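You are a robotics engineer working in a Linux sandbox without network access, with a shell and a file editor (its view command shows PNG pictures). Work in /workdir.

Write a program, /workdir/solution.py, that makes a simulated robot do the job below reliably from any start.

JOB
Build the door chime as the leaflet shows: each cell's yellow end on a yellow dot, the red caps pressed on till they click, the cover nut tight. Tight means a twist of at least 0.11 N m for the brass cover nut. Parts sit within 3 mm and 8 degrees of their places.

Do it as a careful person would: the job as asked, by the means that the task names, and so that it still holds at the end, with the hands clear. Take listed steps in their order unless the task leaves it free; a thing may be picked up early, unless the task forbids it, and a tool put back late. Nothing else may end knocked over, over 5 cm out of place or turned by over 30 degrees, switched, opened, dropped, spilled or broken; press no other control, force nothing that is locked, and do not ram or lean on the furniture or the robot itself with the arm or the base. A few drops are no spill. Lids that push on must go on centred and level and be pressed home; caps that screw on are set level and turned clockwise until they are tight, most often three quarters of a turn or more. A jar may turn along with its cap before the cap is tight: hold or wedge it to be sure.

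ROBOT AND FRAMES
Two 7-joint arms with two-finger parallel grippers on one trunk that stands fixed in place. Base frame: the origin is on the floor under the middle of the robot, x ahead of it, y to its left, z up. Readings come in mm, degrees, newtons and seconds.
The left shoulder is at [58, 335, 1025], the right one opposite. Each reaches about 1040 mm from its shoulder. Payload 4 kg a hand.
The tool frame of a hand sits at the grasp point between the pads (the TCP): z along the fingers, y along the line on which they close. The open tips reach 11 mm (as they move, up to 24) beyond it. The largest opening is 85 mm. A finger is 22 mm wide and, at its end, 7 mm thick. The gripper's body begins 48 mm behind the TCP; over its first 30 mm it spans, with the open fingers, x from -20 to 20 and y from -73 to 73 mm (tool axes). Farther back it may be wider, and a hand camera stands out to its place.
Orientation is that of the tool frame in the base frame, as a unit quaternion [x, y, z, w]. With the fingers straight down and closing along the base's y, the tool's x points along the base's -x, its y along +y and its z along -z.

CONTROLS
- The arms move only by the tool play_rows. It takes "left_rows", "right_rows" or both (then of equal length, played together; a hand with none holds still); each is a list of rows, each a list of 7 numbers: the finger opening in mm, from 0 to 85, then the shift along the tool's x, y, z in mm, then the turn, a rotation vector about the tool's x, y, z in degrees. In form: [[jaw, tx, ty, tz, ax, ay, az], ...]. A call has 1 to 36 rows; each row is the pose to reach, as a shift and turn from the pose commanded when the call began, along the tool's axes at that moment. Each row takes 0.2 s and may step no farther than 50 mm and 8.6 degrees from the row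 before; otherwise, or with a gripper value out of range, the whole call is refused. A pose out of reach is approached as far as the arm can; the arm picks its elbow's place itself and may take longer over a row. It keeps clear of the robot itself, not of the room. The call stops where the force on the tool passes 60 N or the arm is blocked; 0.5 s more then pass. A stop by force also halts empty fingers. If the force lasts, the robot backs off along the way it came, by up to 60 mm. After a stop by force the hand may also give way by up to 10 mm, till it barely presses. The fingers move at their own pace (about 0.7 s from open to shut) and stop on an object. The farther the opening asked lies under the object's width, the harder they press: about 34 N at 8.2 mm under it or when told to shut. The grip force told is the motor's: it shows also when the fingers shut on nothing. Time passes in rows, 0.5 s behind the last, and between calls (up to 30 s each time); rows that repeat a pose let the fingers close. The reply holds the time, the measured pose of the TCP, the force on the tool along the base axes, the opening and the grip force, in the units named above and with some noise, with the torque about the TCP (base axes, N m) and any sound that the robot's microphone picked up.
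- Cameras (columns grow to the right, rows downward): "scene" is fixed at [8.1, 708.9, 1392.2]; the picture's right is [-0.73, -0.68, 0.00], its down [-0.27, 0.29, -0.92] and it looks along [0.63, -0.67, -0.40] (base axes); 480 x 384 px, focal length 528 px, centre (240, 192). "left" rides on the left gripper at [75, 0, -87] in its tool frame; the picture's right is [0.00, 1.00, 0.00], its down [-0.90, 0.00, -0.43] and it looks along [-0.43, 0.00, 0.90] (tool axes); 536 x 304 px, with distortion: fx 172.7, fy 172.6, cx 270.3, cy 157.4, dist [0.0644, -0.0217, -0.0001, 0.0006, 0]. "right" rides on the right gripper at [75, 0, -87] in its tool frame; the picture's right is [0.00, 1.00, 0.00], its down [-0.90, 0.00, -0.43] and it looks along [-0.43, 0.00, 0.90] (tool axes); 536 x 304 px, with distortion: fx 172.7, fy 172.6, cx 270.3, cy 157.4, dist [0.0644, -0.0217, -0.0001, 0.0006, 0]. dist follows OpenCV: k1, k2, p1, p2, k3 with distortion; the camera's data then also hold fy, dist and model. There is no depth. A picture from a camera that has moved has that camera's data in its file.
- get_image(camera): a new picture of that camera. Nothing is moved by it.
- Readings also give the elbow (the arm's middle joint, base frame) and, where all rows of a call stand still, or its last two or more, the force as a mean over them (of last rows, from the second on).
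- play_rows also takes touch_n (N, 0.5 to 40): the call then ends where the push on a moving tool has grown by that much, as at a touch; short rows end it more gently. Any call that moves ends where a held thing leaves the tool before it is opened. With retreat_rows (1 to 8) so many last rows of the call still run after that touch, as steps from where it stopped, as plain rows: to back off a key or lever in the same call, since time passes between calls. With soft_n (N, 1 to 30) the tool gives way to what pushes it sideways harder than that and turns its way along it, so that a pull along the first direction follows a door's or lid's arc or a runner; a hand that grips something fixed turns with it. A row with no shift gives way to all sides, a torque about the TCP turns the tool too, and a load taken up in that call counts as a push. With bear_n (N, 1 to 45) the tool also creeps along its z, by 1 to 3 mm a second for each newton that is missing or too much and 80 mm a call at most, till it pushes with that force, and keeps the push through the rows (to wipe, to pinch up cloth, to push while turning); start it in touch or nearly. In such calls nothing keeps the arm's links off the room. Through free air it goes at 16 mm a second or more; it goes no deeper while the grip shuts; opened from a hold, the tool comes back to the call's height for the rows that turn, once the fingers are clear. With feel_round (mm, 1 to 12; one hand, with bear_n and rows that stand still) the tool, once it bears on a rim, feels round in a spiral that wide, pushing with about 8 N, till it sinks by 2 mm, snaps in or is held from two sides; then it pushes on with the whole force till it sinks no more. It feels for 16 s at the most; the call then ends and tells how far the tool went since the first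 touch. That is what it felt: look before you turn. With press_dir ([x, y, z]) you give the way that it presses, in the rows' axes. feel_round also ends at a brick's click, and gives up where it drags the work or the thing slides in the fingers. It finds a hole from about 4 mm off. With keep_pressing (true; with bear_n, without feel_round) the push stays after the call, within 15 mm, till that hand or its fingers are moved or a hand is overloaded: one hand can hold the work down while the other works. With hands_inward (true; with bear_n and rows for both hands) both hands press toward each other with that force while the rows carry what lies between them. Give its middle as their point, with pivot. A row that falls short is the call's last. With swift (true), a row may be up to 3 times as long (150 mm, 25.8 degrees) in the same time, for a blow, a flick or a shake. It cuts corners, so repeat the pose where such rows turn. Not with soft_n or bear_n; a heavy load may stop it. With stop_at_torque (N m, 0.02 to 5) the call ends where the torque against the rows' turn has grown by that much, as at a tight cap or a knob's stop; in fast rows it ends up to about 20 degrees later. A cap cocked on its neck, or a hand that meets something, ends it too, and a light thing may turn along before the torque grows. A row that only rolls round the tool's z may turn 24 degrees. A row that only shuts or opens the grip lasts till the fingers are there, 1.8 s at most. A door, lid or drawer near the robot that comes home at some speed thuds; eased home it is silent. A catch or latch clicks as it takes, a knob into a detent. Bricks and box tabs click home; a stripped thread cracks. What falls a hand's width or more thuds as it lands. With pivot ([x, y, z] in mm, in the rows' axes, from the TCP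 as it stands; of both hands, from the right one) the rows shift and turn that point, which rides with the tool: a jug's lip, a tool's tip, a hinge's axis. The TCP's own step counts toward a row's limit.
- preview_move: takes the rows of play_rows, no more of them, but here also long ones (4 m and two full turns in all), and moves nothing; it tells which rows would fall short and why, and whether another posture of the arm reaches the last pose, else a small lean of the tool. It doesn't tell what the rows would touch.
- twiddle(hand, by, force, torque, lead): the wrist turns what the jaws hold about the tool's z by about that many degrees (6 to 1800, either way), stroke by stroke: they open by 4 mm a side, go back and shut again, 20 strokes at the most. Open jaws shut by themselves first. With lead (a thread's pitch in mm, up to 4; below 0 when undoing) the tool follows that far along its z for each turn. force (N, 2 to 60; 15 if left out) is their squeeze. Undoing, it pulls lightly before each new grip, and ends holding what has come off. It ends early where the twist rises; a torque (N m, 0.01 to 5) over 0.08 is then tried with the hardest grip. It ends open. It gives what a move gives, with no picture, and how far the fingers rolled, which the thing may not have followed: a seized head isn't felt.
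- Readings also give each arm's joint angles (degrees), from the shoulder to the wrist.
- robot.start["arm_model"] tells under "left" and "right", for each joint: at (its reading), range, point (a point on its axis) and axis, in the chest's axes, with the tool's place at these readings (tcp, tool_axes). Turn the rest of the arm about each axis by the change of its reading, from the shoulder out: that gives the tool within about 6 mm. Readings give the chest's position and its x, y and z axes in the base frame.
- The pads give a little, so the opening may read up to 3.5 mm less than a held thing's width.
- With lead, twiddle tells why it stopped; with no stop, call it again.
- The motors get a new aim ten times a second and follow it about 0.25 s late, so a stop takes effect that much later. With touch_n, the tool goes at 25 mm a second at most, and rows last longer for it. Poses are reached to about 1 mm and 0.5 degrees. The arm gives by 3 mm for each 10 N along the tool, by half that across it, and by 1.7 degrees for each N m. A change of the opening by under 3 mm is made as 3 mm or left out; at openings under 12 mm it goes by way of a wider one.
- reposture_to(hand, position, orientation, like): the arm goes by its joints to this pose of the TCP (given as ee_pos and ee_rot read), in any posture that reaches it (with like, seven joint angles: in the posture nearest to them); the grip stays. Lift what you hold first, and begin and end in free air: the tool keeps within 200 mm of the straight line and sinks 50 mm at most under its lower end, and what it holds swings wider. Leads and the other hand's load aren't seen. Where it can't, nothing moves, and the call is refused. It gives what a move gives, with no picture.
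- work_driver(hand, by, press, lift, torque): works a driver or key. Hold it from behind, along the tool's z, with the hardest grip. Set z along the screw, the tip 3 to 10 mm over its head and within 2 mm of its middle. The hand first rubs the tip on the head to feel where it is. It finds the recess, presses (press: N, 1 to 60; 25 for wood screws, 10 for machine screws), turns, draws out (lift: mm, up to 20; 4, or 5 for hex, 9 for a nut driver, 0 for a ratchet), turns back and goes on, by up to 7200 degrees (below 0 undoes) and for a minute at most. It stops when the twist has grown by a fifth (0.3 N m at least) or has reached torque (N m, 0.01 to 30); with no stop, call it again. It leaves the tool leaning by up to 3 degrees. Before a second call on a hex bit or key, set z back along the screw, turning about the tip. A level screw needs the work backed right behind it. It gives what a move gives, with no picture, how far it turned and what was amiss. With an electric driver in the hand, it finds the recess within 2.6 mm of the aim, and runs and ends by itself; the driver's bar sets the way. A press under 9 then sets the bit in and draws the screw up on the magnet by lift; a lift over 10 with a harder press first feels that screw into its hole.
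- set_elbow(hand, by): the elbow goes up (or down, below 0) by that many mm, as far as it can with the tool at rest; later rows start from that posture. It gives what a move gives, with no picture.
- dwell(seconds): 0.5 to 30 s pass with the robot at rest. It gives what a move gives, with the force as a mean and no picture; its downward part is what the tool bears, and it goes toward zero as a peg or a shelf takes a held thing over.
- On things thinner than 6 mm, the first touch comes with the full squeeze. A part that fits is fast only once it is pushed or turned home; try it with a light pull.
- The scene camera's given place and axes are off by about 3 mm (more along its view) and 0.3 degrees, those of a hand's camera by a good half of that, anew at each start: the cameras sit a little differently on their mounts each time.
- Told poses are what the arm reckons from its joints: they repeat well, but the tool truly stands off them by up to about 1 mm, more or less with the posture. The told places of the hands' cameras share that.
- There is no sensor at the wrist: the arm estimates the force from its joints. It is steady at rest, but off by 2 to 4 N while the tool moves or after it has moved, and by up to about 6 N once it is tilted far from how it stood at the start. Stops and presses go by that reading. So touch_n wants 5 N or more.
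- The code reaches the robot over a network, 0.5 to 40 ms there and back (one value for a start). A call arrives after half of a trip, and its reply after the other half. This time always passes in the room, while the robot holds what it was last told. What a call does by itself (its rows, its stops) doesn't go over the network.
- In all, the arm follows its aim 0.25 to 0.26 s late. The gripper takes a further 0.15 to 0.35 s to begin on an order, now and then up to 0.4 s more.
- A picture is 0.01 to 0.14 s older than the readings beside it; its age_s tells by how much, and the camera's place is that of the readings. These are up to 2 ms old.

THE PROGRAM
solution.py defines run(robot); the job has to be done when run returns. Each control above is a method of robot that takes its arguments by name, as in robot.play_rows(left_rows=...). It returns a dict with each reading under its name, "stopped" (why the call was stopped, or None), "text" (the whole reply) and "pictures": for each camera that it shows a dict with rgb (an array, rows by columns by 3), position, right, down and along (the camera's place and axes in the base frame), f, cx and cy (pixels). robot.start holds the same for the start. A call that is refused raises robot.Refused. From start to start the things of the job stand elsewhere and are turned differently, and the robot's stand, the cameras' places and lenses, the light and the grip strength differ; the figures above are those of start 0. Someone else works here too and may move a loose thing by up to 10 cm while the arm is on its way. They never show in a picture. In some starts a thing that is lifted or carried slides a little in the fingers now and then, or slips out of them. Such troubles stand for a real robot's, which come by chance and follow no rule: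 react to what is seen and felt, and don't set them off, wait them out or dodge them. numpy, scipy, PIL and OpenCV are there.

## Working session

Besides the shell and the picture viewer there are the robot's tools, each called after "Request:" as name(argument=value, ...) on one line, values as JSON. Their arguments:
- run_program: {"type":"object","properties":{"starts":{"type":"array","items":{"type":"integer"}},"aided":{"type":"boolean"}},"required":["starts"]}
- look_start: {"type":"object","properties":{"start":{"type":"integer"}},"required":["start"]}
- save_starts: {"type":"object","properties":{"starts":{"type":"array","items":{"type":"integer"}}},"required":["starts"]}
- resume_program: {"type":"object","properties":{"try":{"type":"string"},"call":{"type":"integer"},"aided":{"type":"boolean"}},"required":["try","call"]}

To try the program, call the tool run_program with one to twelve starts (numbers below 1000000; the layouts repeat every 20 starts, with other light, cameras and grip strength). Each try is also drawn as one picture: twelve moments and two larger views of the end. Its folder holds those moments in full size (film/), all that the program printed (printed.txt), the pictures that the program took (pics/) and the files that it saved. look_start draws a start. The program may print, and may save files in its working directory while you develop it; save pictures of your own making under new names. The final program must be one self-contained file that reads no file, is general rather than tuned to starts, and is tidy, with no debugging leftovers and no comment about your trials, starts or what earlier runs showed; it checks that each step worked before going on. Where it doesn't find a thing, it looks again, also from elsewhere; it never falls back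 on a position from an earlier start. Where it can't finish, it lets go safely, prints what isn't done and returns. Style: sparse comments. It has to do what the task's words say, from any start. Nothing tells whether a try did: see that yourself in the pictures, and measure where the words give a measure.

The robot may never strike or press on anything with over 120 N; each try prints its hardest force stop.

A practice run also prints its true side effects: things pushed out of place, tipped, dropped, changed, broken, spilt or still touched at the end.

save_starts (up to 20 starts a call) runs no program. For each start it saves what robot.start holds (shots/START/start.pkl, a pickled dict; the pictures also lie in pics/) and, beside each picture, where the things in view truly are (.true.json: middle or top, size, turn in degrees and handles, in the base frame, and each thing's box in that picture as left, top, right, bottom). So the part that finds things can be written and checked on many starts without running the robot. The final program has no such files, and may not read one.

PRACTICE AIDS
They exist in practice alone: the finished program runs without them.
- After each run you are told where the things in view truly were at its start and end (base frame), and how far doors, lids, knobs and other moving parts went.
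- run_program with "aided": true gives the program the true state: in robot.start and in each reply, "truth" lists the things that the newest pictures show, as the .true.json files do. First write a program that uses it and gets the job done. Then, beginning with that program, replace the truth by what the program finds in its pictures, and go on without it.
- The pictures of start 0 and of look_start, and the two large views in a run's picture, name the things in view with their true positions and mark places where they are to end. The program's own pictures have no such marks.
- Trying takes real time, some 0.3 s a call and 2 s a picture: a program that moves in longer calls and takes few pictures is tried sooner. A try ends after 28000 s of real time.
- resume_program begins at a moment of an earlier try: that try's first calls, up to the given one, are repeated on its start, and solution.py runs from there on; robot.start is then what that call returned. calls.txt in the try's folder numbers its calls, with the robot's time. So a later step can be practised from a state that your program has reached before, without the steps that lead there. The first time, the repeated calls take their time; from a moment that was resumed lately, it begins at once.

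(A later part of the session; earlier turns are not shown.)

```bash
cd /workdir; for s in 1 2 4 8; do echo == $s; grep -E 'PROBE|PUSH|NUT|rolled|heard|mount' runs/009_start$s/log.txt | sed 's/^\[ *\([0-9]*\) c[0-9]*\]/\1/' | cut -c1-230; done; tail -1 runs/009_start1/log.txt
```

```text
== 1
25 mount right [ 1.41 -0.87 -1.45  0.17 -0.01 -0.01] [473.86 -84.69 905.    -0.    -0.   -90.15] [0.9584775086505191, 0.9770114942528736, 0.965034965034965, 0.9328621908127208]
67 mount left [ 0.05  0.46  0.57 -0.19  0.08  0.05] [472.13 -84.38 904.4   -0.    -0.   -90.05] [0.9726027397260274, 0.9846153846153847, 0.9407665505226481, 0.9370629370629371]
138 PROBE cell (0, 0) before [ 0.11 -0.17] after [0.21 0.03] in by 3.0 F [-0.4 -1.4  2.5] 14.1 30.3
151 PUSH cell 7 [-0.08  0.31  5.4 ]
155 PUSH cell 15 [0.62 0.71 0.1 ]
158 PUSH cell 30 [ 0.72  0.01 -1.7 ]
185 PROBE cell (0, 0) before [-0.15  0.02] after [0.15 0.41] in by 2.9 F [-1.2  0.1  4. ] 14.1 30.0
198 PUSH cell 7 [0.16 0.6  5.4 ]
201 PUSH cell 15 [0.66 0.3  1.3 ]
205 PUSH cell 30 [ 0.06  0.6  -1.4 ]
234 PROBE grommet (0, 0) before [-0.18  0.08] after [ 0.12 -0.12] in by 5.0 F [1.8 0.4 1.7] 13.1 8.9
242 PROBE grommet (0.7, 0) before [ 0.52 -0.22] after [ 0.62 -0.12] in by 5.2 F [1.8 0.6 1.1] 13.4 11.6
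250 PROBE grommet (-0.7, 0) before [-0.88 -0.12] after [-0.78 -0.02] in by 1.6 F [ 1.2 -1.   7. ] 13.4 12.2
265 PROBE grommet (0, 0.7) before [0.01 0.85] after [0.01 0.55] in by 2.1 F [ 2.8  -0.51  6.5 ] 13.4 12.2
274 PROBE grommet (0, -0.7) before [-0.29 -0.85] after [-0.19 -0.35] in by 2.2 F [ 3.1  -1.21  5.8 ] 13.4 11.1
283 PROBE grommet (1.4, 0) before [1.61 0.15] after [ 0.71 -0.35] in by 4.6 F [-0.2  0.2  1.1] 13.4 12.0
295 PROBE grommet (-1.4, 0) before [-1.39  0.3 ] after [-1.49  0.3 ] in by 0.8 F [2.8 0.4 5.8] 13.4 12.2
304 PROBE grommet (0, 1.4) before [-0.19  1.69] after [-0.09  1.59] in by 1.6 F [2.3 0.2 0.4] 13.4 11.4
313 PROBE grommet (0, -1.4) before [ 0.1  -1.41] after [ 0.21 -0.61] in by 2.0 F [1.4 1.  5.3] 13.4 12.0
324 PROBE grommet (2.1, 0) before [1.86 0.5 ] after [1.46 0.5 ] in by 1.8 F [0.2 0.3 6.5] 13.4 11.9
334 PROBE grommet (-2.1, 0) before [-2.14  0.2 ] after [-2.24  0.3 ] in by 0.6 F [ 1.8 -0.2  1.2] 13.4 11.2
343 PROBE grommet (0, 2.1) before [-0.24  1.9 ] after [-0.04  1.7 ] in by 1.7 F [1.5 0.1 1.3] 13.4 11.6
356 PROBE grommet (0, -2.1) before [-0.22 -2.12] after [-0.12 -1.92] in by 1.1 F [ 1.2 -0.1  0.6] 13.4 11.2
372 PUSH grommet 7 [-0.26 -0.1  -0.7 ]
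373 PUSH grommet 12 [-0.36  0.   -0.7 ]
396 PROBE cap (0, 0) before [-0.21 -0.24] after [ 0.19 -0.04] in by 2.2 F [2.8  0.41 5.8 ] 14.1 31.0
406 PROBE cap (0.7, 0) before [ 0.69 -0.04] after [ 0.59 -0.04] in by 4.9 F [0.6 0.5 1.7] 14.1 31.3
416 PROBE cap (-0.7, 0) before [-1.01  0.25] after [-0.11  0.06] in by 4.4 F [1.  0.2 0.5] 14.1 31.1
431 PROBE cap (0, 0.7) before [0.85 0.93] after [0.35 0.62] in by 4.5 F [0.8 0.1 1.7] 14.1 31.3
440 PROBE cap (0, -0.7) before [ 0.46 -0.68] after [ 0.46 -0.88] in by 4.6 F [0.09 1.7  2.4 ] 14.1 31.3
451 PROBE cap (1.4, 0) before [ 1.36 -0.27] after [1.56 0.33] in by 4.3 F [ 0.21 -1.3   2.1 ] 13.4 30.9
464 PROBE cap (-1.4, 0) before [-1.55 -0.16] after [-1.25  0.04] in by 1.1 F [ 1.3 -0.1  2. ] 13.4 30.8
474 PROBE cap (0, 1.4) before [-0.06  1.85] after [-0.06  1.35] in by 1.4 F [ 1.3 -0.6  0.5] 13.4 31.0
483 PROBE cap (0, -1.4) before [-0.05 -1.35] after [ 0.15 -0.45] in by 2.0 F [1.89 1.71 6.  ] 13.4 30.5
496 PROBE cap (2.1, 0) before [2.04 0.42] after [ 1.45 -0.38] in by 4.2 F [-1.4  -0.01  1.6 ] 13.4 31.3
508 PROBE cap (-2.1, 0) before [-2.55 -0.01] after [-2.55  0.09] in by 0.2 F [ 1.   -0.19  2.  ] 13.4 30.9
518 PROBE cap (0, 2.1) before [-0.27  2.11] after [-0.27  2.41] in by 0.2 F [ 0.6 -0.4  0.7] 13.4 31.3
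531 PROBE cap (0, -2.1) before [ 0.11 -2.29] after [ 0.   -0.79] in by 1.9 F [2.7  0.31 5.5 ] 13.4 31.1
545 PUSH cap 7 [0.1  0.16 6.1 ]
548 PUSH cap 15 [0.2  0.06 1.4 ]
572 PROBE nut (0, 0) before [0.08 0.26] after [0.18 0.26] in by 4.2 F [ 1.3  -0.59  1.1 ] 22.1 33.1
581 PROBE nut (1.4, 0) before [1.18 0.06] after [1.28 0.36] in by 3.5 F [-0.61  1.2   0.5 ] 22.1 33.4
590 PROBE nut (-1.4, 0) before [-1.82 -0.05] after [-2.02 -0.25] in by -0.2 F [1.1 1.  1. ] 22.1 33.1
603 PROBE nut (0, 1.4) before [0.32 2.03] after [0.23 1.03] in by 4.8 F [ 1.1  -0.19  0.5 ] 22.1 33.2
613 PROBE nut (0, -1.4) before [-0.15 -1.58] after [ 0.04 -1.38] in by -0.1 F [ 1.1  -0.19  1.9 ] 22.1 33.4
622 PROBE nut (2.1, 0) before [1.93 0.24] after [2.63 0.04] in by -0.2 F [ 0.4  0.4 -0. ] 22.1 33.0
634 PROBE nut (-2.1, 0) before [-1.92 -0.16] after [-1.02  0.84] in by 1.6 F [ 3.3  -1.09  6.5 ] 22.1 33.4
642 PROBE nut (0, 2.1) before [0.18 2.15] after [0.38 1.85] in by 4.6 F [ 0.5 -0.9  0.3] 22.1 33.6
652 PROBE nut (0, -2.1) before [-0.01 -1.55] after [-0.11 -2.55] in by -0.0 F [ 0.7 -0.6  1.1] 22.1 32.5
664 PROBE nut (3, 0) before [ 2.99 -0.08] after [2.59 0.12] in by 0.3 F [ 1.4 -0.1  1.4] 22.1 33.1
673 PROBE nut (0, 3) before [-0.31  3.22] after [-0.11  2.92] in by 0.4 F [ 0.8 -0.2  2.4] 22.1 33.5
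686 NUT [ 0.53 -0.47  5.6 ]
753     r at [59.09 -2.22 78.2 ] yaw 180 tilt 0.9 err [ 0.73 -0.47  3.8 ] F [1.5 0.5 0.9] gap 33.9 0.0 j7 -27.0  head pan, tilt: [-12.5, 55.0] | fingers rolled: 720.0 | strokes: 5
833     r at [59.19 -4.72 75.7 ] yaw -0 tilt 0.6 err [ 0.82 -2.97  1.3 ] F [ 0.9 -0.   0.2] gap 32.6 0.1 j7 -175.1  head pan, tilt: [-12.5, 55.0] | fingers rolled: 720.0 | strokes: 5
== 2
25 mount right [-0.85  0.03 -2.16 -0.06  0.27  0.13] [473.63 -86.39 904.7   -0.    -0.   -90.3 ] [0.9686411149825784, 0.9884169884169884, 0.9310344827586207, 0.9609929078014184]
67 mount left [-1.25 -1.37 -1.82  0.09  0.05  0.05] [472.67 -84.26 904.8    0.     0.   -89.9 ] [0.9646643109540636, 0.9767441860465116, 0.9464285714285714, 0.9225352112676056]
136 PROBE cell (0, 0) before [0.15 0.15] after [-0.15  0.35] in by 4.2 F [0.9 3.1 2.4] 14.0 31.6
152 PUSH cell 7 [0.88 0.97 3.4 ]
156 PUSH cell 15 [-0.32  0.68 -1.4 ]
159 PUSH cell 30 [-0.22  0.57 -2.  ]
190 PROBE cell (0, 0) before [0.97 0.15] after [-0.23  0.56] in by 2.9 F [ 1.59 -0.91  3.1 ] 14.0 30.1
202 PUSH cell 7 [ 0.7  -0.35  5.  ]
206 PUSH cell 15 [ 1.   -0.25  1.2 ]
209 PUSH cell 30 [ 0.5   0.06 -1.7 ]
238 PROBE grommet (0, 0) before [-0.2 -0. ] after [-0.5  0.4] in by 4.5 F [0.8 1.4 1.6] 12.8 4.6
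247 PROBE grommet (0.7, 0) before [0.3 0.3] after [0.3 0.3] in by 4.2 F [-0.7  1.1  1.1] 12.8 5.7
258 PROBE grommet (-0.7, 0) before [-1.6 -0.5] after [-0.7  0.2] in by 1.3 F [ 0.7 -0.3  7.8] 13.2 6.6
274 PROBE grommet (0, 0.7) before [-0.05  0.43] after [-0.15  0.83] in by 2.4 F [ 1.  -0.1  2.9] 12.8 6.4
283 PROBE grommet (0, -0.7) before [-0.55 -0.78] after [ 0.15 -0.37] in by 3.9 F [-1.7  1.5  2.8] 12.8 6.3
293 PROBE grommet (1.4, 0) before [1.15 0.13] after [1.15 0.23] in by 1.6 F [ 0.4 -1.   4.3] 12.8 6.2
308 PROBE grommet (-1.4, 0) before [-1.75 -0.26] after [-1.85  0.04] in by 1.6 F [0.1 0.5 1. ] 12.8 6.4
316 PROBE grommet (0, 1.4) before [-0.06  1.35] after [0.14 1.45] in by 2.2 F [-0.09 -1.2   4.7 ] 12.8 6.2
325 PROBE grommet (0, -1.4) before [ 0.16 -1.75] after [-0.05 -0.05] in by 2.4 F [-0.51  1.6   4.  ] 12.8 6.1
338 PROBE grommet (2.1, 0) before [2.1  0.19] after [1.89 0.49] in by 1.4 F [ 0.91 -0.89  5.  ] 12.8 6.3
347 PROBE grommet (-2.1, 0) before [-2.2  -0.04] after [-2.31  0.36] in by 1.1 F [ 0.21 -0.9   5.1 ] 12.8 6.0
357 PROBE grommet (0, 2.1) before [-0.82  2.17] after [0.38 2.88] in by 1.4 F [-0.19 -1.8   7.8 ] 12.8 6.2
370 PROBE grommet (0, -2.1) before [-0.17 -1.97] after [-0.38 -0.57] in by 2.1 F [-0.11  1.    5.6 ] 12.8 6.0
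386 PUSH grommet 7 [-0.07  0.56 -0.8 ]
388 PUSH grommet 12 [-0.07  0.56 -1.1 ]
411 PROBE cap (0, 0) before [-0.26 -0.14] after [0.14 0.17] in by 4.6 F [-0.8   0.09  0.1 ] 14.0 32.4
422 PROBE cap (0.7, 0) before [0.63 0.37] after [ 0.24 -0.23] in by 4.7 F [-1.3   0.09  0.8 ] 14.0 31.8
431 PROBE cap (-0.7, 0) before [-0.36  0.16] after [-0.76  0.16] in by 2.1 F [-0.7   0.29  0.9 ] 14.0 32.3
445 PROBE cap (0, 0.7) before [0.54 0.84] after [0.15 0.43] in by 5.5 F [0.69 0.61 1.7 ] 14.0 31.6
455 PROBE cap (0, -0.7) before [-0.34 -0.28] after [ 0.06 -0.47] in by 5.1 F [1.   0.11 0.7 ] 14.0 32.2
464 PROBE cap (1.4, 0) before [1.35 0.24] after [ 0.75 -0.06] in by 4.0 F [-2.12  1.48  1.2 ] 14.0 31.8
477 PROBE cap (-1.4, 0) before [-1.65  0.08] after [-1.35  0.08] in by 0.9 F [ 0.01 -1.3   0.1 ] 14.0 32.3
485 PROBE cap (0, 1.4) before [-0.07  1.99] after [0.24 1.5 ] in by 1.0 F [-0.4 -0.5  2.1] 14.0 32.0
495 PROBE cap (0, -1.4) before [-0.13 -1.91] after [ 0.15 -0.4 ] in by 4.9 F [-0.32  2.1   1.9 ] 14.0 31.8
509 PROBE cap (2.1, 0) before [2.39 0.19] after [ 0.89 -0.02] in by 4.3 F [-1.42  1.98  0.4 ] 14.0 32.2
518 PROBE cap (-2.1, 0) before [-2.31 -0.26] after [-2.41 -0.16] in by 0.4 F [-0.6  -0.31  2.4 ] 14.0 31.7
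528 PROBE cap (0, 2.1) before [-0.44  2.26] after [-0.34  2.16] in by 0.2 F [-0.52  1.69  0.6 ] 14.0 32.0
540 PROBE cap (0, -2.1) before [ 0.11 -1.52] after [ 0.6  -0.81] in by 1.8 F [2.68 2.72 6.8 ] 14.0 32.2
554 PUSH cap 7 [0.17 0.34 1.1 ]
555 PUSH cap 15 [0.17 0.34 1.1 ]
597 PROBE nut (0, 0) before [ 0.02 -0.45] after [0.01 0.45] in by 4.6 F [-0.4 -0.2  1.4] 22.0 36.0
607 PROBE nut (1.4, 0) before [1.62 0.16] after [0.92 0.15] in by 4.1 F [-2.31  0.48  0.6 ] 22.0 35.6
618 PROBE nut (-1.4, 0) before [-1.48  0.03] after [-1.99  0.52] in by 0.4 F [ 0.11 -0.5   2.3 ] 22.0 35.7
629 PROBE nut (0, 1.4) before [0.43 1.96] after [-0.26  1.36] in by 4.5 F [0.6  0.11 0.7 ] 22.0 36.1
639 PROBE nut (0, -1.4) before [ 0.18 -1.34] after [0.26 0.26] in by 2.0 F [-0.03  2.    4.3 ] 22.0 36.5
650 PROBE nut (2.1, 0) before [ 1.96 -0.21] after [ 2.76 -0.1 ] in by 5.1 F [-0.9   0.29  0.3 ] 22.0 35.8
663 PROBE nut (-2.1, 0) before [-2.38  0.06] after [-2.58  0.06] in by 0.4 F [1.   0.12 2.2 ] 22.0 36.4
671 PROBE nut (0, 2.1) before [-0.83  2.1 ] after [0.18 2.02] in by 4.9 F [ 0.21 -0.5   1.  ] 22.0 36.3
680 PROBE nut (0, -2.1) before [-0.33 -2.29] after [-0.13 -1.99] in by 0.3 F [-0.4  -0.21  1.8 ] 22.0 36.3
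691 PROBE nut (3, 0) before [ 3.   -0.14] after [2.59 0.45] in by 0.5 F [-0.81  0.38  1.4 ] 22.0 36.1
700 PROBE nut (0, 3) before [-0.17  3.09] after [0.45 2.4 ] in by 4.4 F [0.18 0.9  0.4 ] 22.0 36.0
715 NUT [0.31 0.64 5.3 ]
807     r at [60.56 -4.22 85.8 ] yaw 113 tilt 12.9 err [2.97 2.7  8.4 ] F [-0.63  1.29 -0.3 ] gap 33.2 0.0 j7 -94.1  fingers rolled: 604.0 | strokes: 7
825     r at [60.97 -4.41 89.7 ] yaw 108 tilt 12.9 err [ 3.37  2.51 12.3 ] F [0.19 0.4  1.6 ] gap 0.0 34.8 j7 -97.9  fingers rolled: 1.0 | strokes: 1 | stopped: the grip shut on nothing
== 4
26 mount right [ 1.04 -0.78  1.59  0.08  0.02 -0.  ] [ 473.18 -135.87  904.8     0.      0.    -89.97] [0.9761904761904762, 0.9772727272727273, 0.9515570934256056, 0.9479166666666666]
70 mount left [-0.96  0.06  0.78  0.01 -0.02  0.03] [ 473.72 -135.27  904.01   -0.     -0.    -90.16] [0.9686411149825784, 0.9809160305343512, 0.9620689655172414, 0.9236111111111112]
135 PROBE cell (0, 0) before [-0.24  0.06] after [0.06 0.16] in by 2.8 F [1.8 0.8 4. ] 13.9 20.7
149 PUSH cell 7 [0.96 0.68 5.  ]
152 PUSH cell 15 [-0.23  0.38 -0.  ]
156 PUSH cell 30 [-0.43  0.48 -2.8 ]
187 PROBE cell (0, 0) before [-0.13 -0.22] after [0.77 0.28] in by 2.4 F [-0.4  0.6  3.6] 13.9 21.5
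201 PUSH cell 7 [ 0.33 -0.25  5.6 ]
205 PUSH cell 15 [1.03 0.65 2.8 ]
208 PUSH cell 30 [ 0.53  0.35 -1.5 ]
236 PROBE grommet (0, 0) before [-0.19  0.42] after [-0.19  0.32] in by 4.8 F [ 1.   -0.41  0.5 ] 12.8 3.4
245 PROBE grommet (0.7, 0) before [0.61 0.11] after [0.22 0.52] in by 4.7 F [2.81 1.28 1.3 ] 13.3 5.0
255 PROBE grommet (-0.7, 0) before [-0.78  0.42] after [-0.49  0.12] in by 2.9 F [ 2.9  -0.02  3.6 ] 12.8 4.4
271 PROBE grommet (0, 0.7) before [-0.02  0.53] after [-0.02  0.83] in by 3.9 F [2.61 1.28 2.  ] 12.8 4.3
280 PROBE grommet (0, -0.7) before [ 0.17 -0.77] after [ 0.27 -0.57] in by 3.0 F [0.61 1.5  4.3 ] 12.8 4.5
289 PROBE grommet (1.4, 0) before [ 1.37 -0.08] after [ 0.97 -0.17] in by 2.4 F [ 1.4  -0.71  4.  ] 12.8 4.3
302 PROBE grommet (-1.4, 0) before [-1.02  0.19] after [-1.32  0.39] in by 2.8 F [3.11 1.98 5.  ] 12.8 4.6
312 PROBE grommet (0, 1.4) before [0.19 1.58] after [0.09 1.18] in by 2.8 F [ 2.   -0.21  4.  ] 12.8 3.8
321 PROBE grommet (0, -1.4) before [ 0.37 -1.72] after [ 0.18 -0.92] in by 2.6 F [3.91 0.87 3.9 ] 12.8 4.2
333 PROBE grommet (2.1, 0) before [2.15 0.1 ] after [1.55 0.41] in by 2.4 F [2.31 1.58 6.  ] 12.8 3.6
342 PROBE grommet (-2.1, 0) before [-1.85 -0.37] after [-2.45  0.83] in by 2.2 F [ 2.3  -0.12  7.5 ] 12.8 4.3
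352 PROBE grommet (0, 2.1) before [-0.24  1.72] after [-0.24  1.62] in by 3.6 F [ 1.3  -0.31  2.9 ] 12.8 4.2
365 PROBE grommet (0, -2.1) before [-0.21 -1.91] after [-0.21 -2.01] in by 2.6 F [ 1.1  -0.71  4.4 ] 12.8 4.1
381 PUSH grommet 7 [-0.34  0.87 12.6 ]
384 PUSH grommet 12 [-0.05 -0.54 -1.2 ]
408 PROBE cap (0, 0) before [0.13 0.19] after [-0.27  0.19] in by 5.2 F [1.81 0.89 1.8 ] 13.6 22.3
418 PROBE cap (0.7, 0) before [ 0.43 -0.21] after [ 0.33 -0.11] in by 5.0 F [1.4  0.29 2.3 ] 13.6 22.6
429 PROBE cap (-0.7, 0) before [-0.17 -0.21] after [ 0.23 -0.31] in by 2.2 F [ 2.69 -1.72  1.6 ] 13.6 22.5
443 PROBE cap (0, 0.7) before [0.01 0.58] after [-0.59  0.19] in by 2.1 F [0.32 1.8  1.4 ] 13.6 23.0
454 PROBE cap (0, -0.7) before [0.31 0.08] after [-0.4  -0.42] in by 3.8 F [-1.27  3.01  2.  ] 13.6 22.1
463 PROBE cap (1.4, 0) before [ 1.4  -0.63] after [ 0.6  -0.32] in by 4.5 F [-0.4  0.   2.2] 13.6 22.5
477 PROBE cap (-1.4, 0) before [-1.68 -0.09] after [-1.38 -0.09] in by 2.1 F [1.21 0.48 0.7 ] 13.6 22.6
486 PROBE cap (0, 1.4) before [-0.16  1.19] after [-0.27  0.39] in by 4.6 F [ 0.47 -2.31 -0.3 ] 13.6 22.7
496 PROBE cap (0, -1.4) before [-0.19 -1.21] after [-0.38 -0.71] in by 1.0 F [1.24 2.88 1.2 ] 13.6 21.9
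511 PROBE cap (2.1, 0) before [ 2.08 -0.3 ] after [ 0.58 -0.37] in by 2.7 F [-0.29  0.5   1.5 ] 13.6 22.1
519 PROBE cap (-2.1, 0) before [-2.13 -0.93] after [-2.51 -0.02] in by 0.2 F [0.61 0.69 2.6 ] 13.6 22.6
529 PROBE cap (0, 2.1) before [-0.3   1.04] after [-0.18  1.84] in by 0.1 F [1.22 0.98 4.  ] 13.6 22.7
542 PROBE cap (0, -2.1) before [-0.08 -1.91] after [-0.27 -1.51] in by 1.6 F [0.61 0.39 1.8 ] 13.6 22.8
556 PUSH cap 7 [-0.3  -0.01  1.2 ]
557 PUSH cap 15 [-0.4  -0.01  1.2 ]
583 PROBE nut (0, 0) before [-0.27  0.44] after [-0.07  0.34] in by 5.0 F [1.42 1.07 0.8 ] 22.0 21.5
594 PROBE nut (1.4, 0) before [1.23 0.51] after [0.82 0.02] in by 4.9 F [ 0.47 -1.31  0.4 ] 22.0 21.4
604 PROBE nut (-1.4, 0) before [-1.39 -0.44] after [-0.68  0.15] in by 0.9 F [2.71 0.54 2.3 ] 22.0 21.6
618 PROBE nut (0, 1.4) before [-0.3   1.29] after [0.41 1.78] in by 5.1 F [1.12 1.18 1.  ] 22.0 21.2
629 PROBE nut (0, -1.4) before [ 0.35 -1.82] after [ 0.24 -1.92] in by -0.2 F [ 2.5  -0.25  1.3 ] 22.0 20.9
640 PROBE nut (2.1, 0) before [1.78 0.26] after [0.89 0.77] in by 1.5 F [-1.06  2.42  5.3 ] 22.0 21.4
654 PROBE nut (-2.1, 0) before [-2.16 -0.  ] after [-2.35  0.1 ] in by 4.7 F [ 1.02  0.98 -0.  ] 22.0 21.1
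664 PROBE nut (0, 2.1) before [0.39 2.14] after [0.3  2.34] in by -0.1 F [2.03 1.45 0.8 ] 22.0 20.7
673 PROBE nut (0, -2.1) before [ 0.19 -2.26] after [ 0.19 -2.26] in by -0.2 F [0.13 1.2  1.2 ] 22.0 21.4
686 PROBE nut (3, 0) before [ 2.48 -0.49] after [ 3.57 -0.82] in by 0.0 F [ 2.69 -0.35  0.9 ] 22.0 21.1
695 PROBE nut (0, 3) before [-0.25  3.06] after [-0.38  1.86] in by 1.7 F [0.92 0.88 1.3 ] 22.0 21.2
708 NUT [ 0.18 -0.2   5.7 ]
779     r at [58.27 -1.03 82.5 ] yaw -179 tilt 0.4 err [-0.03 -0.4   3.6 ] F [ 2.91  0.24 -1.4 ] gap 34.5 0.0 j7 -54.6  head pan, tilt: [-12.1, 47.9] | hardest press of base, trunk or arm so far: 69 N | stops so far: 4 | fingers r
860     r at [58.36 -1.33 81.7 ] yaw -179 tilt 0.7 err [ 0.06 -0.7   2.8 ] F [ 1.31  0.27 -0.4 ] gap 34.5 0.0 j7 -55.5  head pan, tilt: [-12.1, 47.9] | hardest press of base, trunk or arm so far: 69 N | stops so far: 4 | fingers r
== 8
24 mount right [ 0.41  1.85 -1.63 -0.03 -0.05 -0.03] [524.4  -34.6  905.5   -0.    -0.   -90.01] [0.9685314685314685, 0.9922779922779923, 0.9494949494949495, 0.9543859649122807]
67 mount left [-1.12  0.1   1.63 -0.12 -0.12 -0.03] [521.82 -34.35 904.6    0.     0.   -89.99] [0.9656357388316151, 0.9731800766283525, 0.9823943661971831, 0.9300699300699301]
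141 PROBE cell (0, 0) before [ 0.17 -0.32] after [ 0.37 -0.22] in by 3.0 F [ 0.7 -0.5  3.7] 13.9 23.8
156 PUSH cell 7 [0.54 0.6  1.5 ]
160 PUSH cell 15 [-0.16 -0.2  -0.4 ]
164 PUSH cell 30 [-0.16  0.4  -3.4 ]
193 PROBE cell (0, 0) before [-0.39 -0.29] after [-0.09 -0.09] in by 2.6 F [-0.6 -0.8  4.7] 13.9 21.3
206 PUSH cell 7 [-0.04  0.99  3.3 ]
209 PUSH cell 15 [0.26 0.89 0.1 ]
212 PUSH cell 30 [ 0.06  1.19 -2.9 ]
235 PROBE grommet (0, 0) before [-0.17  0.08] after [-0.17  0.08] in by 4.3 F [-0.5 -0.9  0.7] 10.9 0.1
240 PROBE grommet (0.7, 0) before [ 0.53 -0.03] after [ 0.93 -0.03] in by 4.5 F [-1.   0.4  0.7] 10.9 0.0
244 PROBE grommet (-0.7, 0) before [-0.37 -0.02] after [-1.28 -0.42] in by 4.4 F [-1.41 -1.89 -0.2 ] 10.9 0.1
252 PROBE grommet (0, 0.7) before [-0.04  0.8 ] after [-0.14  0.6 ] in by 5.0 F [0.7 0.1 1.6] 10.9 0.0
259 PROBE grommet (0, -0.7) before [-0.14 -0.59] after [-0.24 -0.59] in by 4.4 F [ 1.8  -0.41  0.8 ] 10.9 0.1
265 PROBE grommet (1.4, 0) before [ 1.36 -0.1 ] after [ 1.46 -0.2 ] in by 4.5 F [-1.6   0.21  0.4 ] 10.9 0.0
273 PROBE grommet (-1.4, 0) before [-1.17 -0.11] after [-1.57 -0.31] in by 5.7 F [-1.2 -1.   1.6] 10.9 0.1
279 PROBE grommet (0, 1.4) before [0.04 1.49] after [-0.36  0.99] in by 4.4 F [-1.   0.4  1.9] 10.9 0.1
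284 PROBE grommet (0, -1.4) before [ 0.33 -1.12] after [-0.37 -1.01] in by 4.6 F [-1.   0.5 -0.3] 10.9 0.0
291 PROBE grommet (2.1, 0) before [1.77 0.38] after [2.27 0.07] in by 5.9 F [-0.8 -0.3  2.3] 10.9 0.1
296 PROBE grommet (-2.1, 0) before [-2.03 -0.2 ] after [-2.13  0.3 ] in by 4.7 F [-1.89  1.01  0.9 ] 11.2 0.1
301 PROBE grommet (0, 2.1) before [-0.32  1.89] after [-0.22  2.09] in by 4.4 F [-1.    0.61  1.2 ] 10.9 0.1
309 PROBE grommet (0, -2.1) before [-0.4  -2.07] after [ 0.1  -1.67] in by 4.5 F [ 0.1 -0.3  1. ] 10.9 0.1
318 PUSH grommet 7 [ 0.24  0.22 -2.4 ]
319 PUSH grommet 12 [ 0.24  0.22 -2.5 ]
340 PROBE cap (0, 0) before [-0.2   0.36] after [ 0.3  -0.14] in by 4.5 F [-0.71 -1.5   0.6 ] 13.6 26.3
350 PROBE cap (0.7, 0) before [0.9  0.26] after [ 0.8  -0.14] in by 4.1 F [-0.09  1.9   1.1 ] 13.6 25.9
358 PROBE cap (-0.7, 0) before [-0.3   0.06] after [-0.9  -0.53] in by 4.6 F [0.61 1.1  2.  ] 13.6 25.4
371 PROBE cap (0, 0.7) before [0.4  0.36] after [-0.   -0.03] in by 1.2 F [-0.4 -2.3  4.1] 13.6 25.3
381 PROBE cap (0, -0.7) before [-0.1  -1.03] after [-0.3  -0.13] in by 4.7 F [ 0.6 -0.6 -0.6] 13.6 25.9
390 PROBE cap (1.4, 0) before [ 1.4  -0.14] after [1.3  0.46] in by 0.7 F [-2.1 -1.8  6.2] 13.6 25.4
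404 PROBE cap (-1.4, 0) before [-1.43  0.37] after [-0.73 -0.44] in by 3.8 F [2.7  0.09 0.6 ] 13.6 25.6
414 PROBE cap (0, 1.4) before [-0.12  1.56] after [-0.02  1.56] in by -0.2 F [ 0.09 -1.7   0.8 ] 13.6 25.8
425 PROBE cap (0, -1.4) before [-0.03 -1.54] after [-0.23 -0.84] in by 0.9 F [-0.6  1.5  5.9] 13.6 26.3
438 PROBE cap (2.1, 0) before [2.23 0.27] after [ 2.53 -0.03] in by -0.7 F [0.7 0.7 7.3] 13.6 25.9
448 PROBE cap (-2.1, 0) before [-2.27  0.57] after [-0.97  0.07] in by 1.0 F [1.5 0.7 2.9] 13.6 26.1
457 PROBE cap (0, 2.1) before [0.43 1.47] after [0.33 1.57] in by -0.5 F [0.4 1.9 1.4] 13.6 25.9
469 PROBE cap (0, -2.1) before [ 0.23 -2.43] after [-0.17 -0.83] in by 4.4 F [-0.1  1.2  2.5] 13.6 25.6
482 PUSH cap 7 [-0.03 -0.47  7.  ]
484 PUSH cap 15 [-0.04  0.53  2.4 ]
510 PROBE nut (0, 0) before [-0.37  0.38] after [0.33 0.28] in by 4.6 F [ 0.5  0.8 -0.9] 22.8 25.1
518 PROBE nut (1.4, 0) before [0.73 0.09] after [ 1.23 -0.81] in by 4.6 F [-2.41  1.29 -0.6 ] 22.4 24.5
527 PROBE nut (-1.4, 0) before [-1.47 -0.32] after [-1.27 -0.22] in by -0.3 F [ 0.41 -1.7   0.6 ] 22.4 24.5
541 PROBE nut (0, 1.4) before [-0.06  1.34] after [0.04 0.74] in by 1.5 F [-0.2  0.1 -0.2] 22.1 29.5
552 PROBE nut (0, -1.4) before [ 0.45 -2.16] after [ 0.36 -2.46] in by 6.1 F [ 2.09  1.61 -3.7 ] 22.1 29.5
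563 PROBE nut (2.1, 0) before [2.34 0.45] after [2.64 0.35] in by -0.3 F [ 0.2  0.2 -2.1] 22.1 29.2
576 PROBE nut (-2.1, 0) before [-2.15  0.25] after [-1.15  0.26] in by 1.0 F [ 2.4  -0.18  1.5 ] 22.1 29.1
586 PROBE nut (0, 2.1) before [0.83 2.18] after [-0.26  1.17] in by 1.2 F [ 1.3  -0.19 -0.5 ] 22.1 29.5
596 PROBE nut (0, -2.1) before [ 0.38 -2.72] after [ 0.77 -2.12] in by 4.6 F [ 1.2   0.51 -1.  ] 22.1 29.5
609 PROBE nut (3, 0) before [2.85 0.05] after [ 2.36 -0.76] in by 5.4 F [ 0.98  1.12 -2.6 ] 22.1 29.4
619 PROBE nut (0, 3) before [0.08 3.5 ] after [0.08 3.5 ] in by -0.1 F [-0.7  -0.11  0.  ] 22.1 29.3
633 NUT [0.13 0.54 6.  ]
698     r at [57.86  0.59 78.4 ] yaw 178 tilt 0.2 err [-0.36  0.23  4.1 ] F [-0.33  1.49 -1.2 ] gap 34.0 0.1 j7 -24.2  fingers rolled: 720.0 | strokes: 5
775     r at [58.35  1.1  77.3 ] yaw 178 tilt 0.6 err [0.13 0.74 3.  ] F [ 2.09  0.35 -0.6 ] gap 34.0 0.0 j7 -26.1  fingers rolled: 720.0 | strokes: 6
[ 835 c395]   view 45 right offer nut
```

```bash
cd /workdir && grep -n 'hardest\|head pan' runs/009_start*/log.txt | cut -c1-420 | head; tail -5 runs/009_start4/calls.txt | cut -c1-200; cat runs/009_start4/printed.txt | tail; grep -A12 'plan grommet' runs/009_start8/log.txt | cut -c1-220;  grep -A10 'plan grommet' runs/009_start4/log.txt | cut -c1-220; grep -h ' chime \| held ' runs/009_start1/log.txt | cut -c12-150
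```

```text
runs/009_start1/log.txt:1:[   2 c1]     l at [ 310.9  400.  1124.7] yaw 34 tilt 0.1 err [0.9 0.  0. ] F [-1.7  0.5 -1.3] gap 85.1 0.1 j7 162.8  head pan, tilt: [-12.5, 55.0]
runs/009_start1/log.txt:2:[   4 c2]     r at [ 399.5  -69.3 1115.1] yaw 0 tilt 0.1 err [-0.5  0.7  0.4] F [ 0.7 -3.1 -0.5] gap 85.1 0.1 j7 129.2  head pan, tilt: [-12.5, 55.0]
runs/009_start1/log.txt:4:[   8 c4]     r at [-29.74  -0.18  54.9 ] yaw 0 tilt 0.0 err [ 0.26 -0.18 -0.1 ] F [1.7  0.41 1.1 ] gap 0.0 23.0 j7 127.7  head pan, tilt: [-12.5, 55.0]
runs/009_start1/log.txt:5:[  11 c5]     r at [-29.94   0.62  34.1 ] yaw 0 tilt 0.0 err [ 0.06  0.62 19.1 ] F [ 1.4  -0.69  2.2 ] gap 0.0 30.9 j7 126.9 {'touch_n': 7} head pan, tilt: [-12.5, 55.0] | stopped in row 4 (right hand): TOUCH
runs/009_start1/log.txt:6:[  13 c6]     r at [30.06 -0.25 98.4 ] yaw 0 tilt 0.3 err [ 0.06 -0.25 -0.7 ] F [ 1.2 -0.2 -0. ] gap 85.1 0.0 j7 135.6  head pan, tilt: [-12.5, 55.0]
runs/009_start1/log.txt:8:[  17 c8]     r at [30.06 -0.25 98.9 ] yaw -90 tilt 0.2 err [ 0.06 -0.25 -0.2 ] F [ 2.   -0.79 -1.2 ] gap 85.1 0.1 j7 54.4  head pan, tilt: [-12.5, 55.0]
runs/009_start1/log.txt:10:[  20 c10]     r at [30.06  0.35 99.3 ] yaw 180 tilt 0.2 err [0.06 0.35 0.2 ] F [ 1.5  -0.89 -0.4 ] gap 85.1 0.1 j7 -27.8  head pan, tilt: [-12.5, 55.0]
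runs/009_start1/log.txt:12:[  23 c12]     r at [29.87 -0.65 99.2 ] yaw 90 tilt 0.4 err [-0.13 -0.65  0.1 ] F [ 0.9  0.5 -0.5] gap 85.1 0.0 j7 -110.7  head pan, tilt: [-12.5, 55.0]
runs/009_start1/log.txt:16:[  28 c14]     r at [ 12.34 -11.93 117.9 ] yaw -103 tilt 0.3 err [ 0.31 -0.13 -0.65] F [ 1.6 -0.1 -0.2] gap 85.1 0.0 j7 40.2  head pan, tilt: [-12.5, 55.0]
runs/009_start1/log.txt:17:[  31 c15]     r at [  0.06 -19.36 130.  ] yaw -0 tilt 0.3 err [0.06 0.64 0.  ] F [1.9 0.1 0.5] gap 85.1 0.1 j7 131.9  head pan, tilt: [-12.5, 55.0]
393 483.6 s play_rows
394 532.1 s twiddle
395 589.6 s twiddle
396 590.4 s play_rows
397 590.4 s get_image
[ 216 c95] plan grommet left 0.01 [-151.76  -85.4     0.  ] [ 0.   0.  25.5  0.   0.   0. ]
[ 219 c96]     l at [-141.86  -75.92   92.  ] yaw 15 tilt 0.5 err [ 0.37 -0.28  0.  ] F [-1.3  -0.29 -0.4 ] gap 24.1 0.1 j7 118.8  
[ 221 c97]     l at [-151.49  -83.37   57.6 ] yaw -0 tilt 0.3 err [ 0.05 -0.62  0.7 ] F [-0.5  0.1  0.6] gap 24.1 0.0 j7 131.4  
[ 221 c98]   view 25 left hover grommet
[ 221 c98] seen [-0.83  0.41  0.    0.    0.   -0.  ] [1.0]
[ 222 c99]     l at [-151.79  -82.87   38.2 ] yaw -0 tilt 0.2 err [ 0.16  0.71 -0.7 ] F [-1.1   0.41  0.6 ] gap 24.1 0.1 j7 130.7  
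[ 223 c100]     l at [-151.89  -83.67   26.7 ] yaw -0 tilt 0.1 err [ 0.06 -0.09  0.3 ] F [-0.7  0.1  0.2] gap 24.1 0.0 j7 130.0 {'touch_n': 7} 
[ 225 c101]     l at [-151.99  -83.77   26.9 ] yaw -0 tilt 0.1 err [-0.07 -0.15  0.35] F [-0.7  0.1  0.2] gap 12.9 4.0 j7 130.0  stopped in row 3 (left hand): the held thing left the tool; the commanded pose is now the m
[ 227 c102]     l at [-151.69  -83.67   39.  ] yaw -0 tilt 0.2 err [0.3 0.1 0.1] F [-0.  -0.1  0.1] gap 21.1 0.8 j7 130.7  stopped in row 2 (left hand): the held thing left the tool; the commanded pose is now the measure
[ 230 c103]     l at [-0.6  39.91 99.6 ] yaw 0 tilt 0.2 err [-0.6  -0.09 -0.4 ] F [ 0.2 -1.  -0.3] gap 10.9 0.2 j7 131.1  
[ 231 c104]   view 26 left offer grommet
[ 231 c104] held [-1.85  0.01 -0.   -0.   -0.    0.  ] 0.38 5 [0.41 0.28 0.   0.   0.   0.  ]
[ 231 c104] chime [-1.41 -0.59 -0.  ] 0.99 356 [0.06 0.04 0.03] -0.06
[ 212 c97] plan grommet right 4.02 [-58.27 -88.09   0.  ] [ 0.   0.  25.5  0.   0.   0. ]
[ 216 c98]     l at [-430.13 -161.56  220.39] yaw 11 tilt 0.4 err [ 0.13 -1.1  -0.5 ] F [0.1 0.1 0.2] gap 18.8 0.0 j7 158.7  head pan, tilt: [-12.1, 47.9] | stops so far: 2
[ 219 c99]     r at [-58.02 -88.74  56.4 ] yaw 0 tilt 0.3 err [ 0.25 -0.65  0.4 ] F [ 2.59 -0.82 -0.5 ] gap 24.1 0.1 j7 92.8  head pan, tilt: [-12.1, 47.9] | stops so far: 2
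[ 220 c100]   view 26 right hover grommet
[ 220 c100] seen [-0.29  0.22  0.    0.   -0.   -0.  ] [1.0]
[ 221 c101]     r at [-58.52 -88.23  37.7 ] yaw 0 tilt 0.2 err [-0.03  0.14 -0.3 ] F [ 2.09 -1.12  1.2 ] gap 24.1 0.0 j7 91.6  head pan, tilt: [-12.1, 47.9] | stops so far: 2
[ 221 c102]     r at [-58.32 -88.24  25.6 ] yaw -0 tilt 0.3 err [0.17 0.14 0.1 ] F [1.31 0.79 1.3 ] gap 24.1 0.1 j7 90.7 {'touch_n': 7} head pan, tilt: [-12.1, 47.9] | stops so far: 2
[ 223 c103]     r at [-58.32 -88.24  25.6 ] yaw -0 tilt 0.3 err [0.09 0.07 0.05] F [1.41 0.89 1.3 ] gap 12.5 3.2 j7 90.7  head pan, tilt: [-12.1, 47.9] | stops so far: 2
[ 224 c104]     r at [-57.82 -88.14  37.6 ] yaw -0 tilt 0.3 err [0.54 0.13 0.02] F [ 1.6  -0.11 -0.1 ] gap 12.5 3.1 j7 91.5  head pan, tilt: [-12.1, 47.9] | stops so far: 2
[ 227 c105]     r at [ 0.28 40.17 99.9 ] yaw 0 tilt 0.2 err [ 0.28  0.17 -0.1 ] F [1.11 0.69 2.5 ] gap 12.5 3.2 j7 114.8  head pan, tilt: [-12.1, 47.9] | stops so far: 2
[ 228 c106]   view 27 right offer grommet
held [ 1.33  0.34 -0.   -0.    0.   -0.  ] 0.47 19 [0.22 0.2  0.   0.   0.   0.  ]
chime [-0.33 -0.21  0.03] 0.98 334 [0.06 0.04 0.03] 0.24
held [-0.01  0.47 -0.   -0.    0.   -0.  ] 0.46 19 [0.23 0.19 0.   0.   0.   0.  ]
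chime [-1.18  0.19  0.07] 0.96 326 [0.07 0.04 0.03] 0.29
held [ 1.33 -0.3  -0.    0.    0.    0.  ] 0.88 30 [0.15 0.13 0.   0.   0.   0.  ]
chime [-0.32 -1.17  0.09] 0.97 332 [0.06 0.04 0.03] 0.1
held [ 0.22 -0.22 -0.    0.    0.    0.  ] 0.77 27 [0.15 0.14 0.   0.   0.   0.  ]
chime [-0.32 -0.66  0.2 ] 0.97 332 [0.06 0.04 0.03] 0.13
 held [ 0.48  0.08 -0.   -0.   -0.   -0.  ] 0.81 13 [0.17 0.24 0.   0.   0.   0.  ]
 chime [-1.61 -0.1  -0.09] 0.98 347 [0.06 0.04 0.03] -0.06
 held [-0.31  0.2  -0.   -0.   -0.    0.  ] 1.0 17 [0.16 0.2  0.   0.   0.   0.  ]
 chime [-0.11 -0.26 -0.02] 0.98 347 [0.06 0.04 0.03] 0.04
 held [ 0.43  0.14 -0.   -0.   -0.    0.  ] 1.0 16 [0.16 0.2  0.   0.   0.   0.  ]
 chime [ 0.04 -0.18 -0.03] 0.98 350 [0.06 0.04 0.03] -0.0
 held [ 0.28 -0.02  0.    0.   -0.   -0.  ] 1.0 16 [0.17 0.22 0.   0.   0.   0.  ]
 chime [ 0.08 -0.22 -0.11] 0.97 347 [0.06 0.04 0.03] 0.09
 held [-0.21  0.06 -0.   -0.   -0.    0.  ] 1.0 17 [0.16 0.2  0.   0.   0.   0.  ]
 chime [ 0.38 -0.25 -0.05] 0.97 347 [0.06 0.04 0.03] 0.01
 held [ 0.47 -0.04 -0.    0.   -0.    0.  ] 1.0 16 [0.16 0.21 0.   0.   0.   0.  ]
 chime [ 0.07  0.16 -0.01] 0.98 346 [0.06 0.04 0.03] -0.02
 held [ 0.12  0.07 -0.   -0.   -0.   -0.  ] 0.84 16 [0.18 0.22 0.   0.   0.   0.  ]
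 chime [-0.2  -0.6  -0.09] 0.99 340 [0.06 0.04 0.03] -0.02
 held [ 0.35 -0.01 -0.    0.   -0.   -0.  ] 0.76 13 [0.18 0.23 0.   0.   0.   0.  ]
 chime [-0.09  0.25 -0.09] 0.97 333 [0.06 0.04 0.03] 0.03
 held [-0.44 -0.05 -0.    0.   -0.    0.  ] 0.82 14 [0.17 0.23 0.   0.   0.   0.  ]
 chime [ 0.63 -0.48  0.04] 0.97 337 [0.06 0.04 0.03] 0.0
 held [-0.07  0.11 -0.   -0.   -0.   -0.  ] 0.82 14 [0.18 0.23 0.   0.   0.   0.  ]
 chime [-0.24 -0.18 -0.22] 0.97 339 [0.06 0.04 0.03] 0.01
 held [ 0.31  0.11 -0.   -0.   -0.   -0.  ] 0.94 16 [0.18 0.21 0.   0.   0.   0.  ]
 chime [ 0.83 -0.16  0.26] 0.97 334 [0.06 0.04 0.03] 0.08
 held [ 0.03  0.13 -0.   -0.   -0.    0.  ] 0.81 13 [0.18 0.23 0.   0.   0.   0.  ]
 chime [-0.2  -0.22 -0.15] 0.97 336 [0.06 0.04 0.03] 0.13
 held [ 0.98 -0.08  0.    0.   -0.   -0.  ] 0.59 27 [0.15 0.16 0.   0.   0.   0.  ]
 chime [ 0.42 -0.19  0.08] 0.99 324 [0.06 0.04 0.03] -0.07
 held [-0.16  0.04  0.   -0.   -0.   -0.  ] 0.59 27 [0.15 0.17 0.   0.   0.   0.  ]
 chime [ 0.7   0.07 -0.19] 0.98 321 [0.06 0.04 0.03] -0.05
 held [ 0.1   0.28 -0.   -0.   -0.    0.  ] 0.47 21 [0.17 0.21 0.   0.   0.   0.  ]
 chime [-0.14  0.57  0.2 ] 0.98 320 [0.06 0.04 0.03] -0.04
 held [ 0.3   0.15  0.   -0.   -0.   -0.  ] 0.52 23 [0.18 0.17 0.   0.   0.   0.  ]
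 chime [0.23 0.9  0.31] 0.98 319 [0.06 0.04 0.03] 0.08
 held [ 0.13 -0.03  0.    0.   -0.   -0.  ] 0.5 22 [0.17 0.19 0.   0.   0.   0.  ]
 chime [ 0.29 -0.15 -0.03] 0.98 319 [0.06 0.04 0.03] 0.06
```

View /workdir/runs/009_start2/film.png

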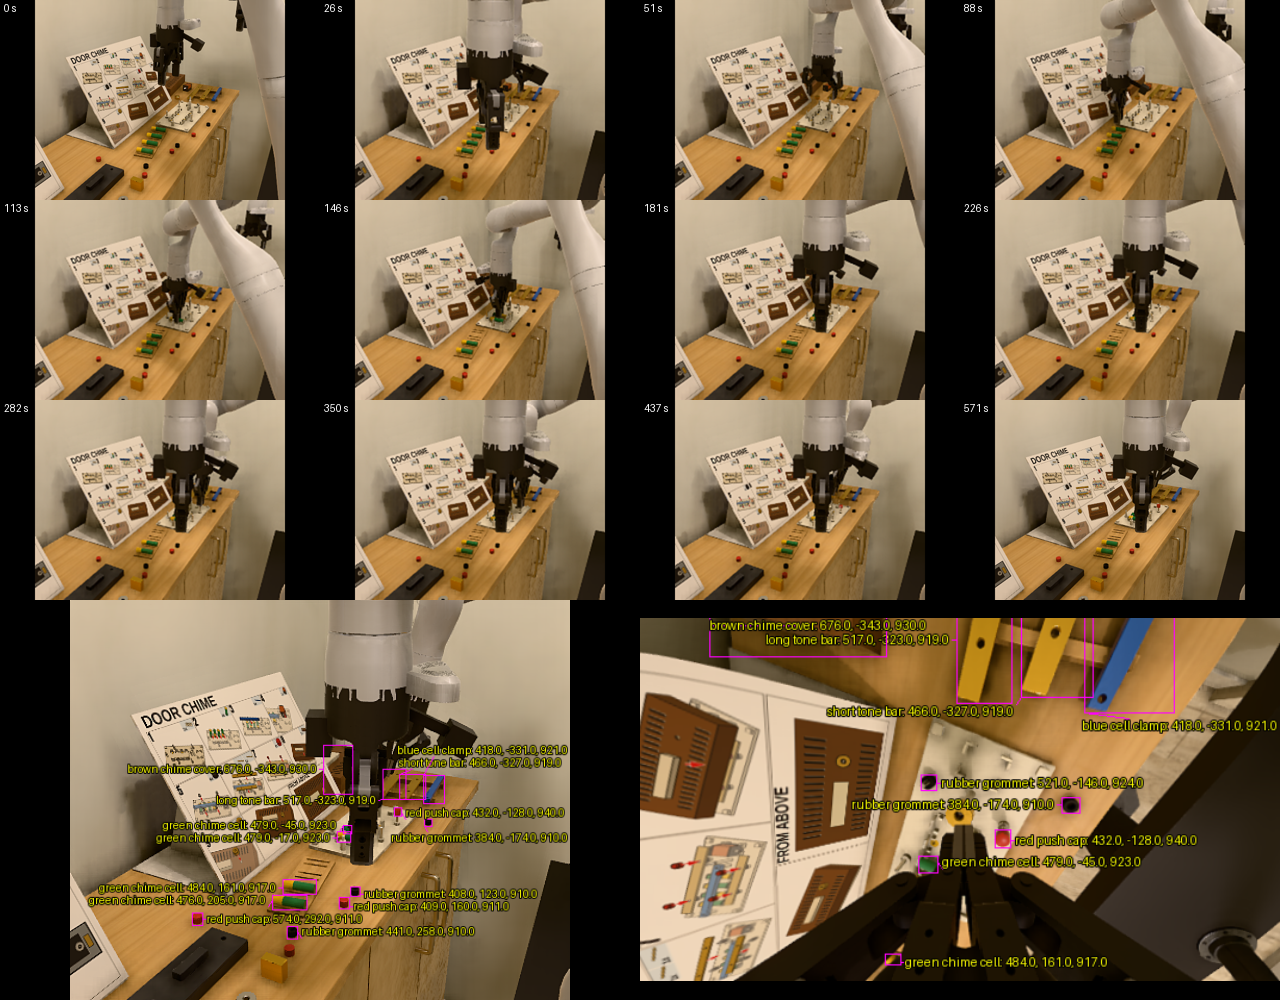

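```bash
cd /workdir && grep -n -m1 -B6 -A3 'hardest' runs/009_start4/log.txt | cut -c1-520; grep -n -m2 -B1 'stops so far' runs/009_start4/log.txt | cut -c1-420;  grep -n -m1 -B1 'stops so far: 3' runs/009_start4/log.txt | cut -c1-420; grep -c 'hardest' runs/00[89]*/log.txt;  grep -c 'stops so far' runs/00[89]*/log.txt; grep -h -o 'stopped in row [0-9]* ([a-z]* hand): [^|]*' runs/00[89]*/log.txt | sed 's/stopped in row [0-9]* ([a-z]* hand): //' | sort | uniq -c
```

```text
396-[ 556 c303] PUSH cap 7 [-0.3  -0.01  1.2 ]
397-[ 557 c304]     r at [ 39.32 -44.81  54.5 ] yaw 1 tilt 0.2 err [-0.4  -0.01  1.2 ] F [ 0.27 -1.21  5.1 ] gap 13.6 21.9 j7 105.4 {'touch_n': 15} head pan, tilt: [-12.1, 47.9] | stops so far: 2
398-[ 557 c304] PUSH cap 15 [-0.4  -0.01  1.2 ]
399-[ 560 c305]     r at [ 39.32 -44.81  54.5 ] yaw 1 tilt 0.1 err [-0.2 -0.   0.6] F [-0.4  -0.19 -0.1 ] gap 17.7 0.0 j7 105.4  head pan, tilt: [-12.1, 47.9] | stops so far: 2
400-[ 560 c306]     r at [ 39.51 -45.01  78.2 ] yaw 1 tilt 0.2 err [ 0.1  -0.21 -1.  ] F [0.93 1.38 0.9 ] gap 17.7 0.0 j7 106.9  head pan, tilt: [-12.1, 47.9] | stops so far: 2
401-[ 560 c306] plan nut right 1.04 [287.91  91.98  -0.  ] [  0.     0.    27.86   0.     0.   -30.  ]
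402:[ 563 c307]     r at [287.24  68.01 101.7 ] yaw -30 tilt 1.4 err [ -0.67 -23.97  41.84] F [ 1.8  -0.04  1.  ] gap 31.6 0.1 j7 119.7  the right upper arm leant on something, up to 71 N | head pan, tilt: [-12.1, 47.9] | hardest press of base, trunk or arm so far: 69 N | stops so far: 3 | stopped in row 10 (right hand): the arm was blocked (upper arm on something outside); the commanded pose is now the measured one
403-[ 564 c308]   view 40 right hover nut
404-[ 564 c308] seen [ 0.29  0.44 -0.   -0.    0.   -0.  ] [0.8863636363636364]
405-[ 564 c309]     r at [286.86  92.72  41.8 ] yaw -30 tilt 0.2 err [-0.62  0.44 -0.06] F [ 0.2 -0.2  0.4] gap 31.6 0.0 j7 119.0  head pan, tilt: [-12.1, 47.9] | hardest press of base, trunk or arm so far: 69 N | stops so far: 3
20-[  37 c18]   view 7 right 
21:[  39 c19]     r at [218.63  -9.38 129.8 ] yaw -22 tilt 0.3 err [-71.37   0.62  -0.2 ] F [-0.4  0.2  3.6] gap 85.3 0.0 j7 108.3  the right upper arm leant on something, up to 34 N | head pan, tilt: [-12.1, 47.9] | stops so far: 1 | stopped in row 4 (right hand): the arm was blocked (upper arm on something outside); the commanded pose is now the measured one
22-[  39 c20]   view 8 right 
23:[  41 c21]     r at [281.39 129.7  180.3 ] yaw -29 tilt 25.0 err [ 1.39 -0.3   0.3 ] F [-0.3 -0.2 -0.8] gap 85.3 0.0 j7 110.7  the right upper arm leant on something, up to 12 N | head pan, tilt: [-12.1, 47.9] | stops so far: 1
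401-[ 560 c306] plan nut right 1.04 [287.91  91.98  -0.  ] [  0.     0.    27.86   0.     0.   -30.  ]
402:[ 563 c307]     r at [287.24  68.01 101.7 ] yaw -30 tilt 1.4 err [ -0.67 -23.97  41.84] F [ 1.8  -0.04  1.  ] gap 31.6 0.1 j7 119.7  the right upper arm leant on something, up to 71 N | head pan, tilt: [-12.1, 47.9] | hardest press of base, trunk or arm so far: 69 N | stops so far: 3 | stopped in row 10 (right hand): the arm was blocked (upper arm on something outside); the commanded pose is now the measured one
runs/008_start3/log.txt:0
runs/008_start5/log.txt:0
runs/009_start1/log.txt:0
runs/009_start2/log.txt:0
runs/009_start4/log.txt:84
runs/009_start8/log.txt:0
runs/008_start3/log.txt:0
runs/008_start5/log.txt:64
runs/009_start1/log.txt:0
runs/009_start2/log.txt:0
runs/009_start4/log.txt:340
runs/009_start8/log.txt:0
    120 TOUCH
     13 it sank and bears again, or is held from two sides; the commanded pose is now the measured one
      1 the arm was blocked (hand on the other arm); the commanded pose is now the measured one
      2 the arm was blocked (upper arm on something outside); the commanded pose is now the measured one
      2 the arm was blocked; the commanded pose is now the measured one
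      3 the held thing left the tool; the commanded pose is now the measured one
```

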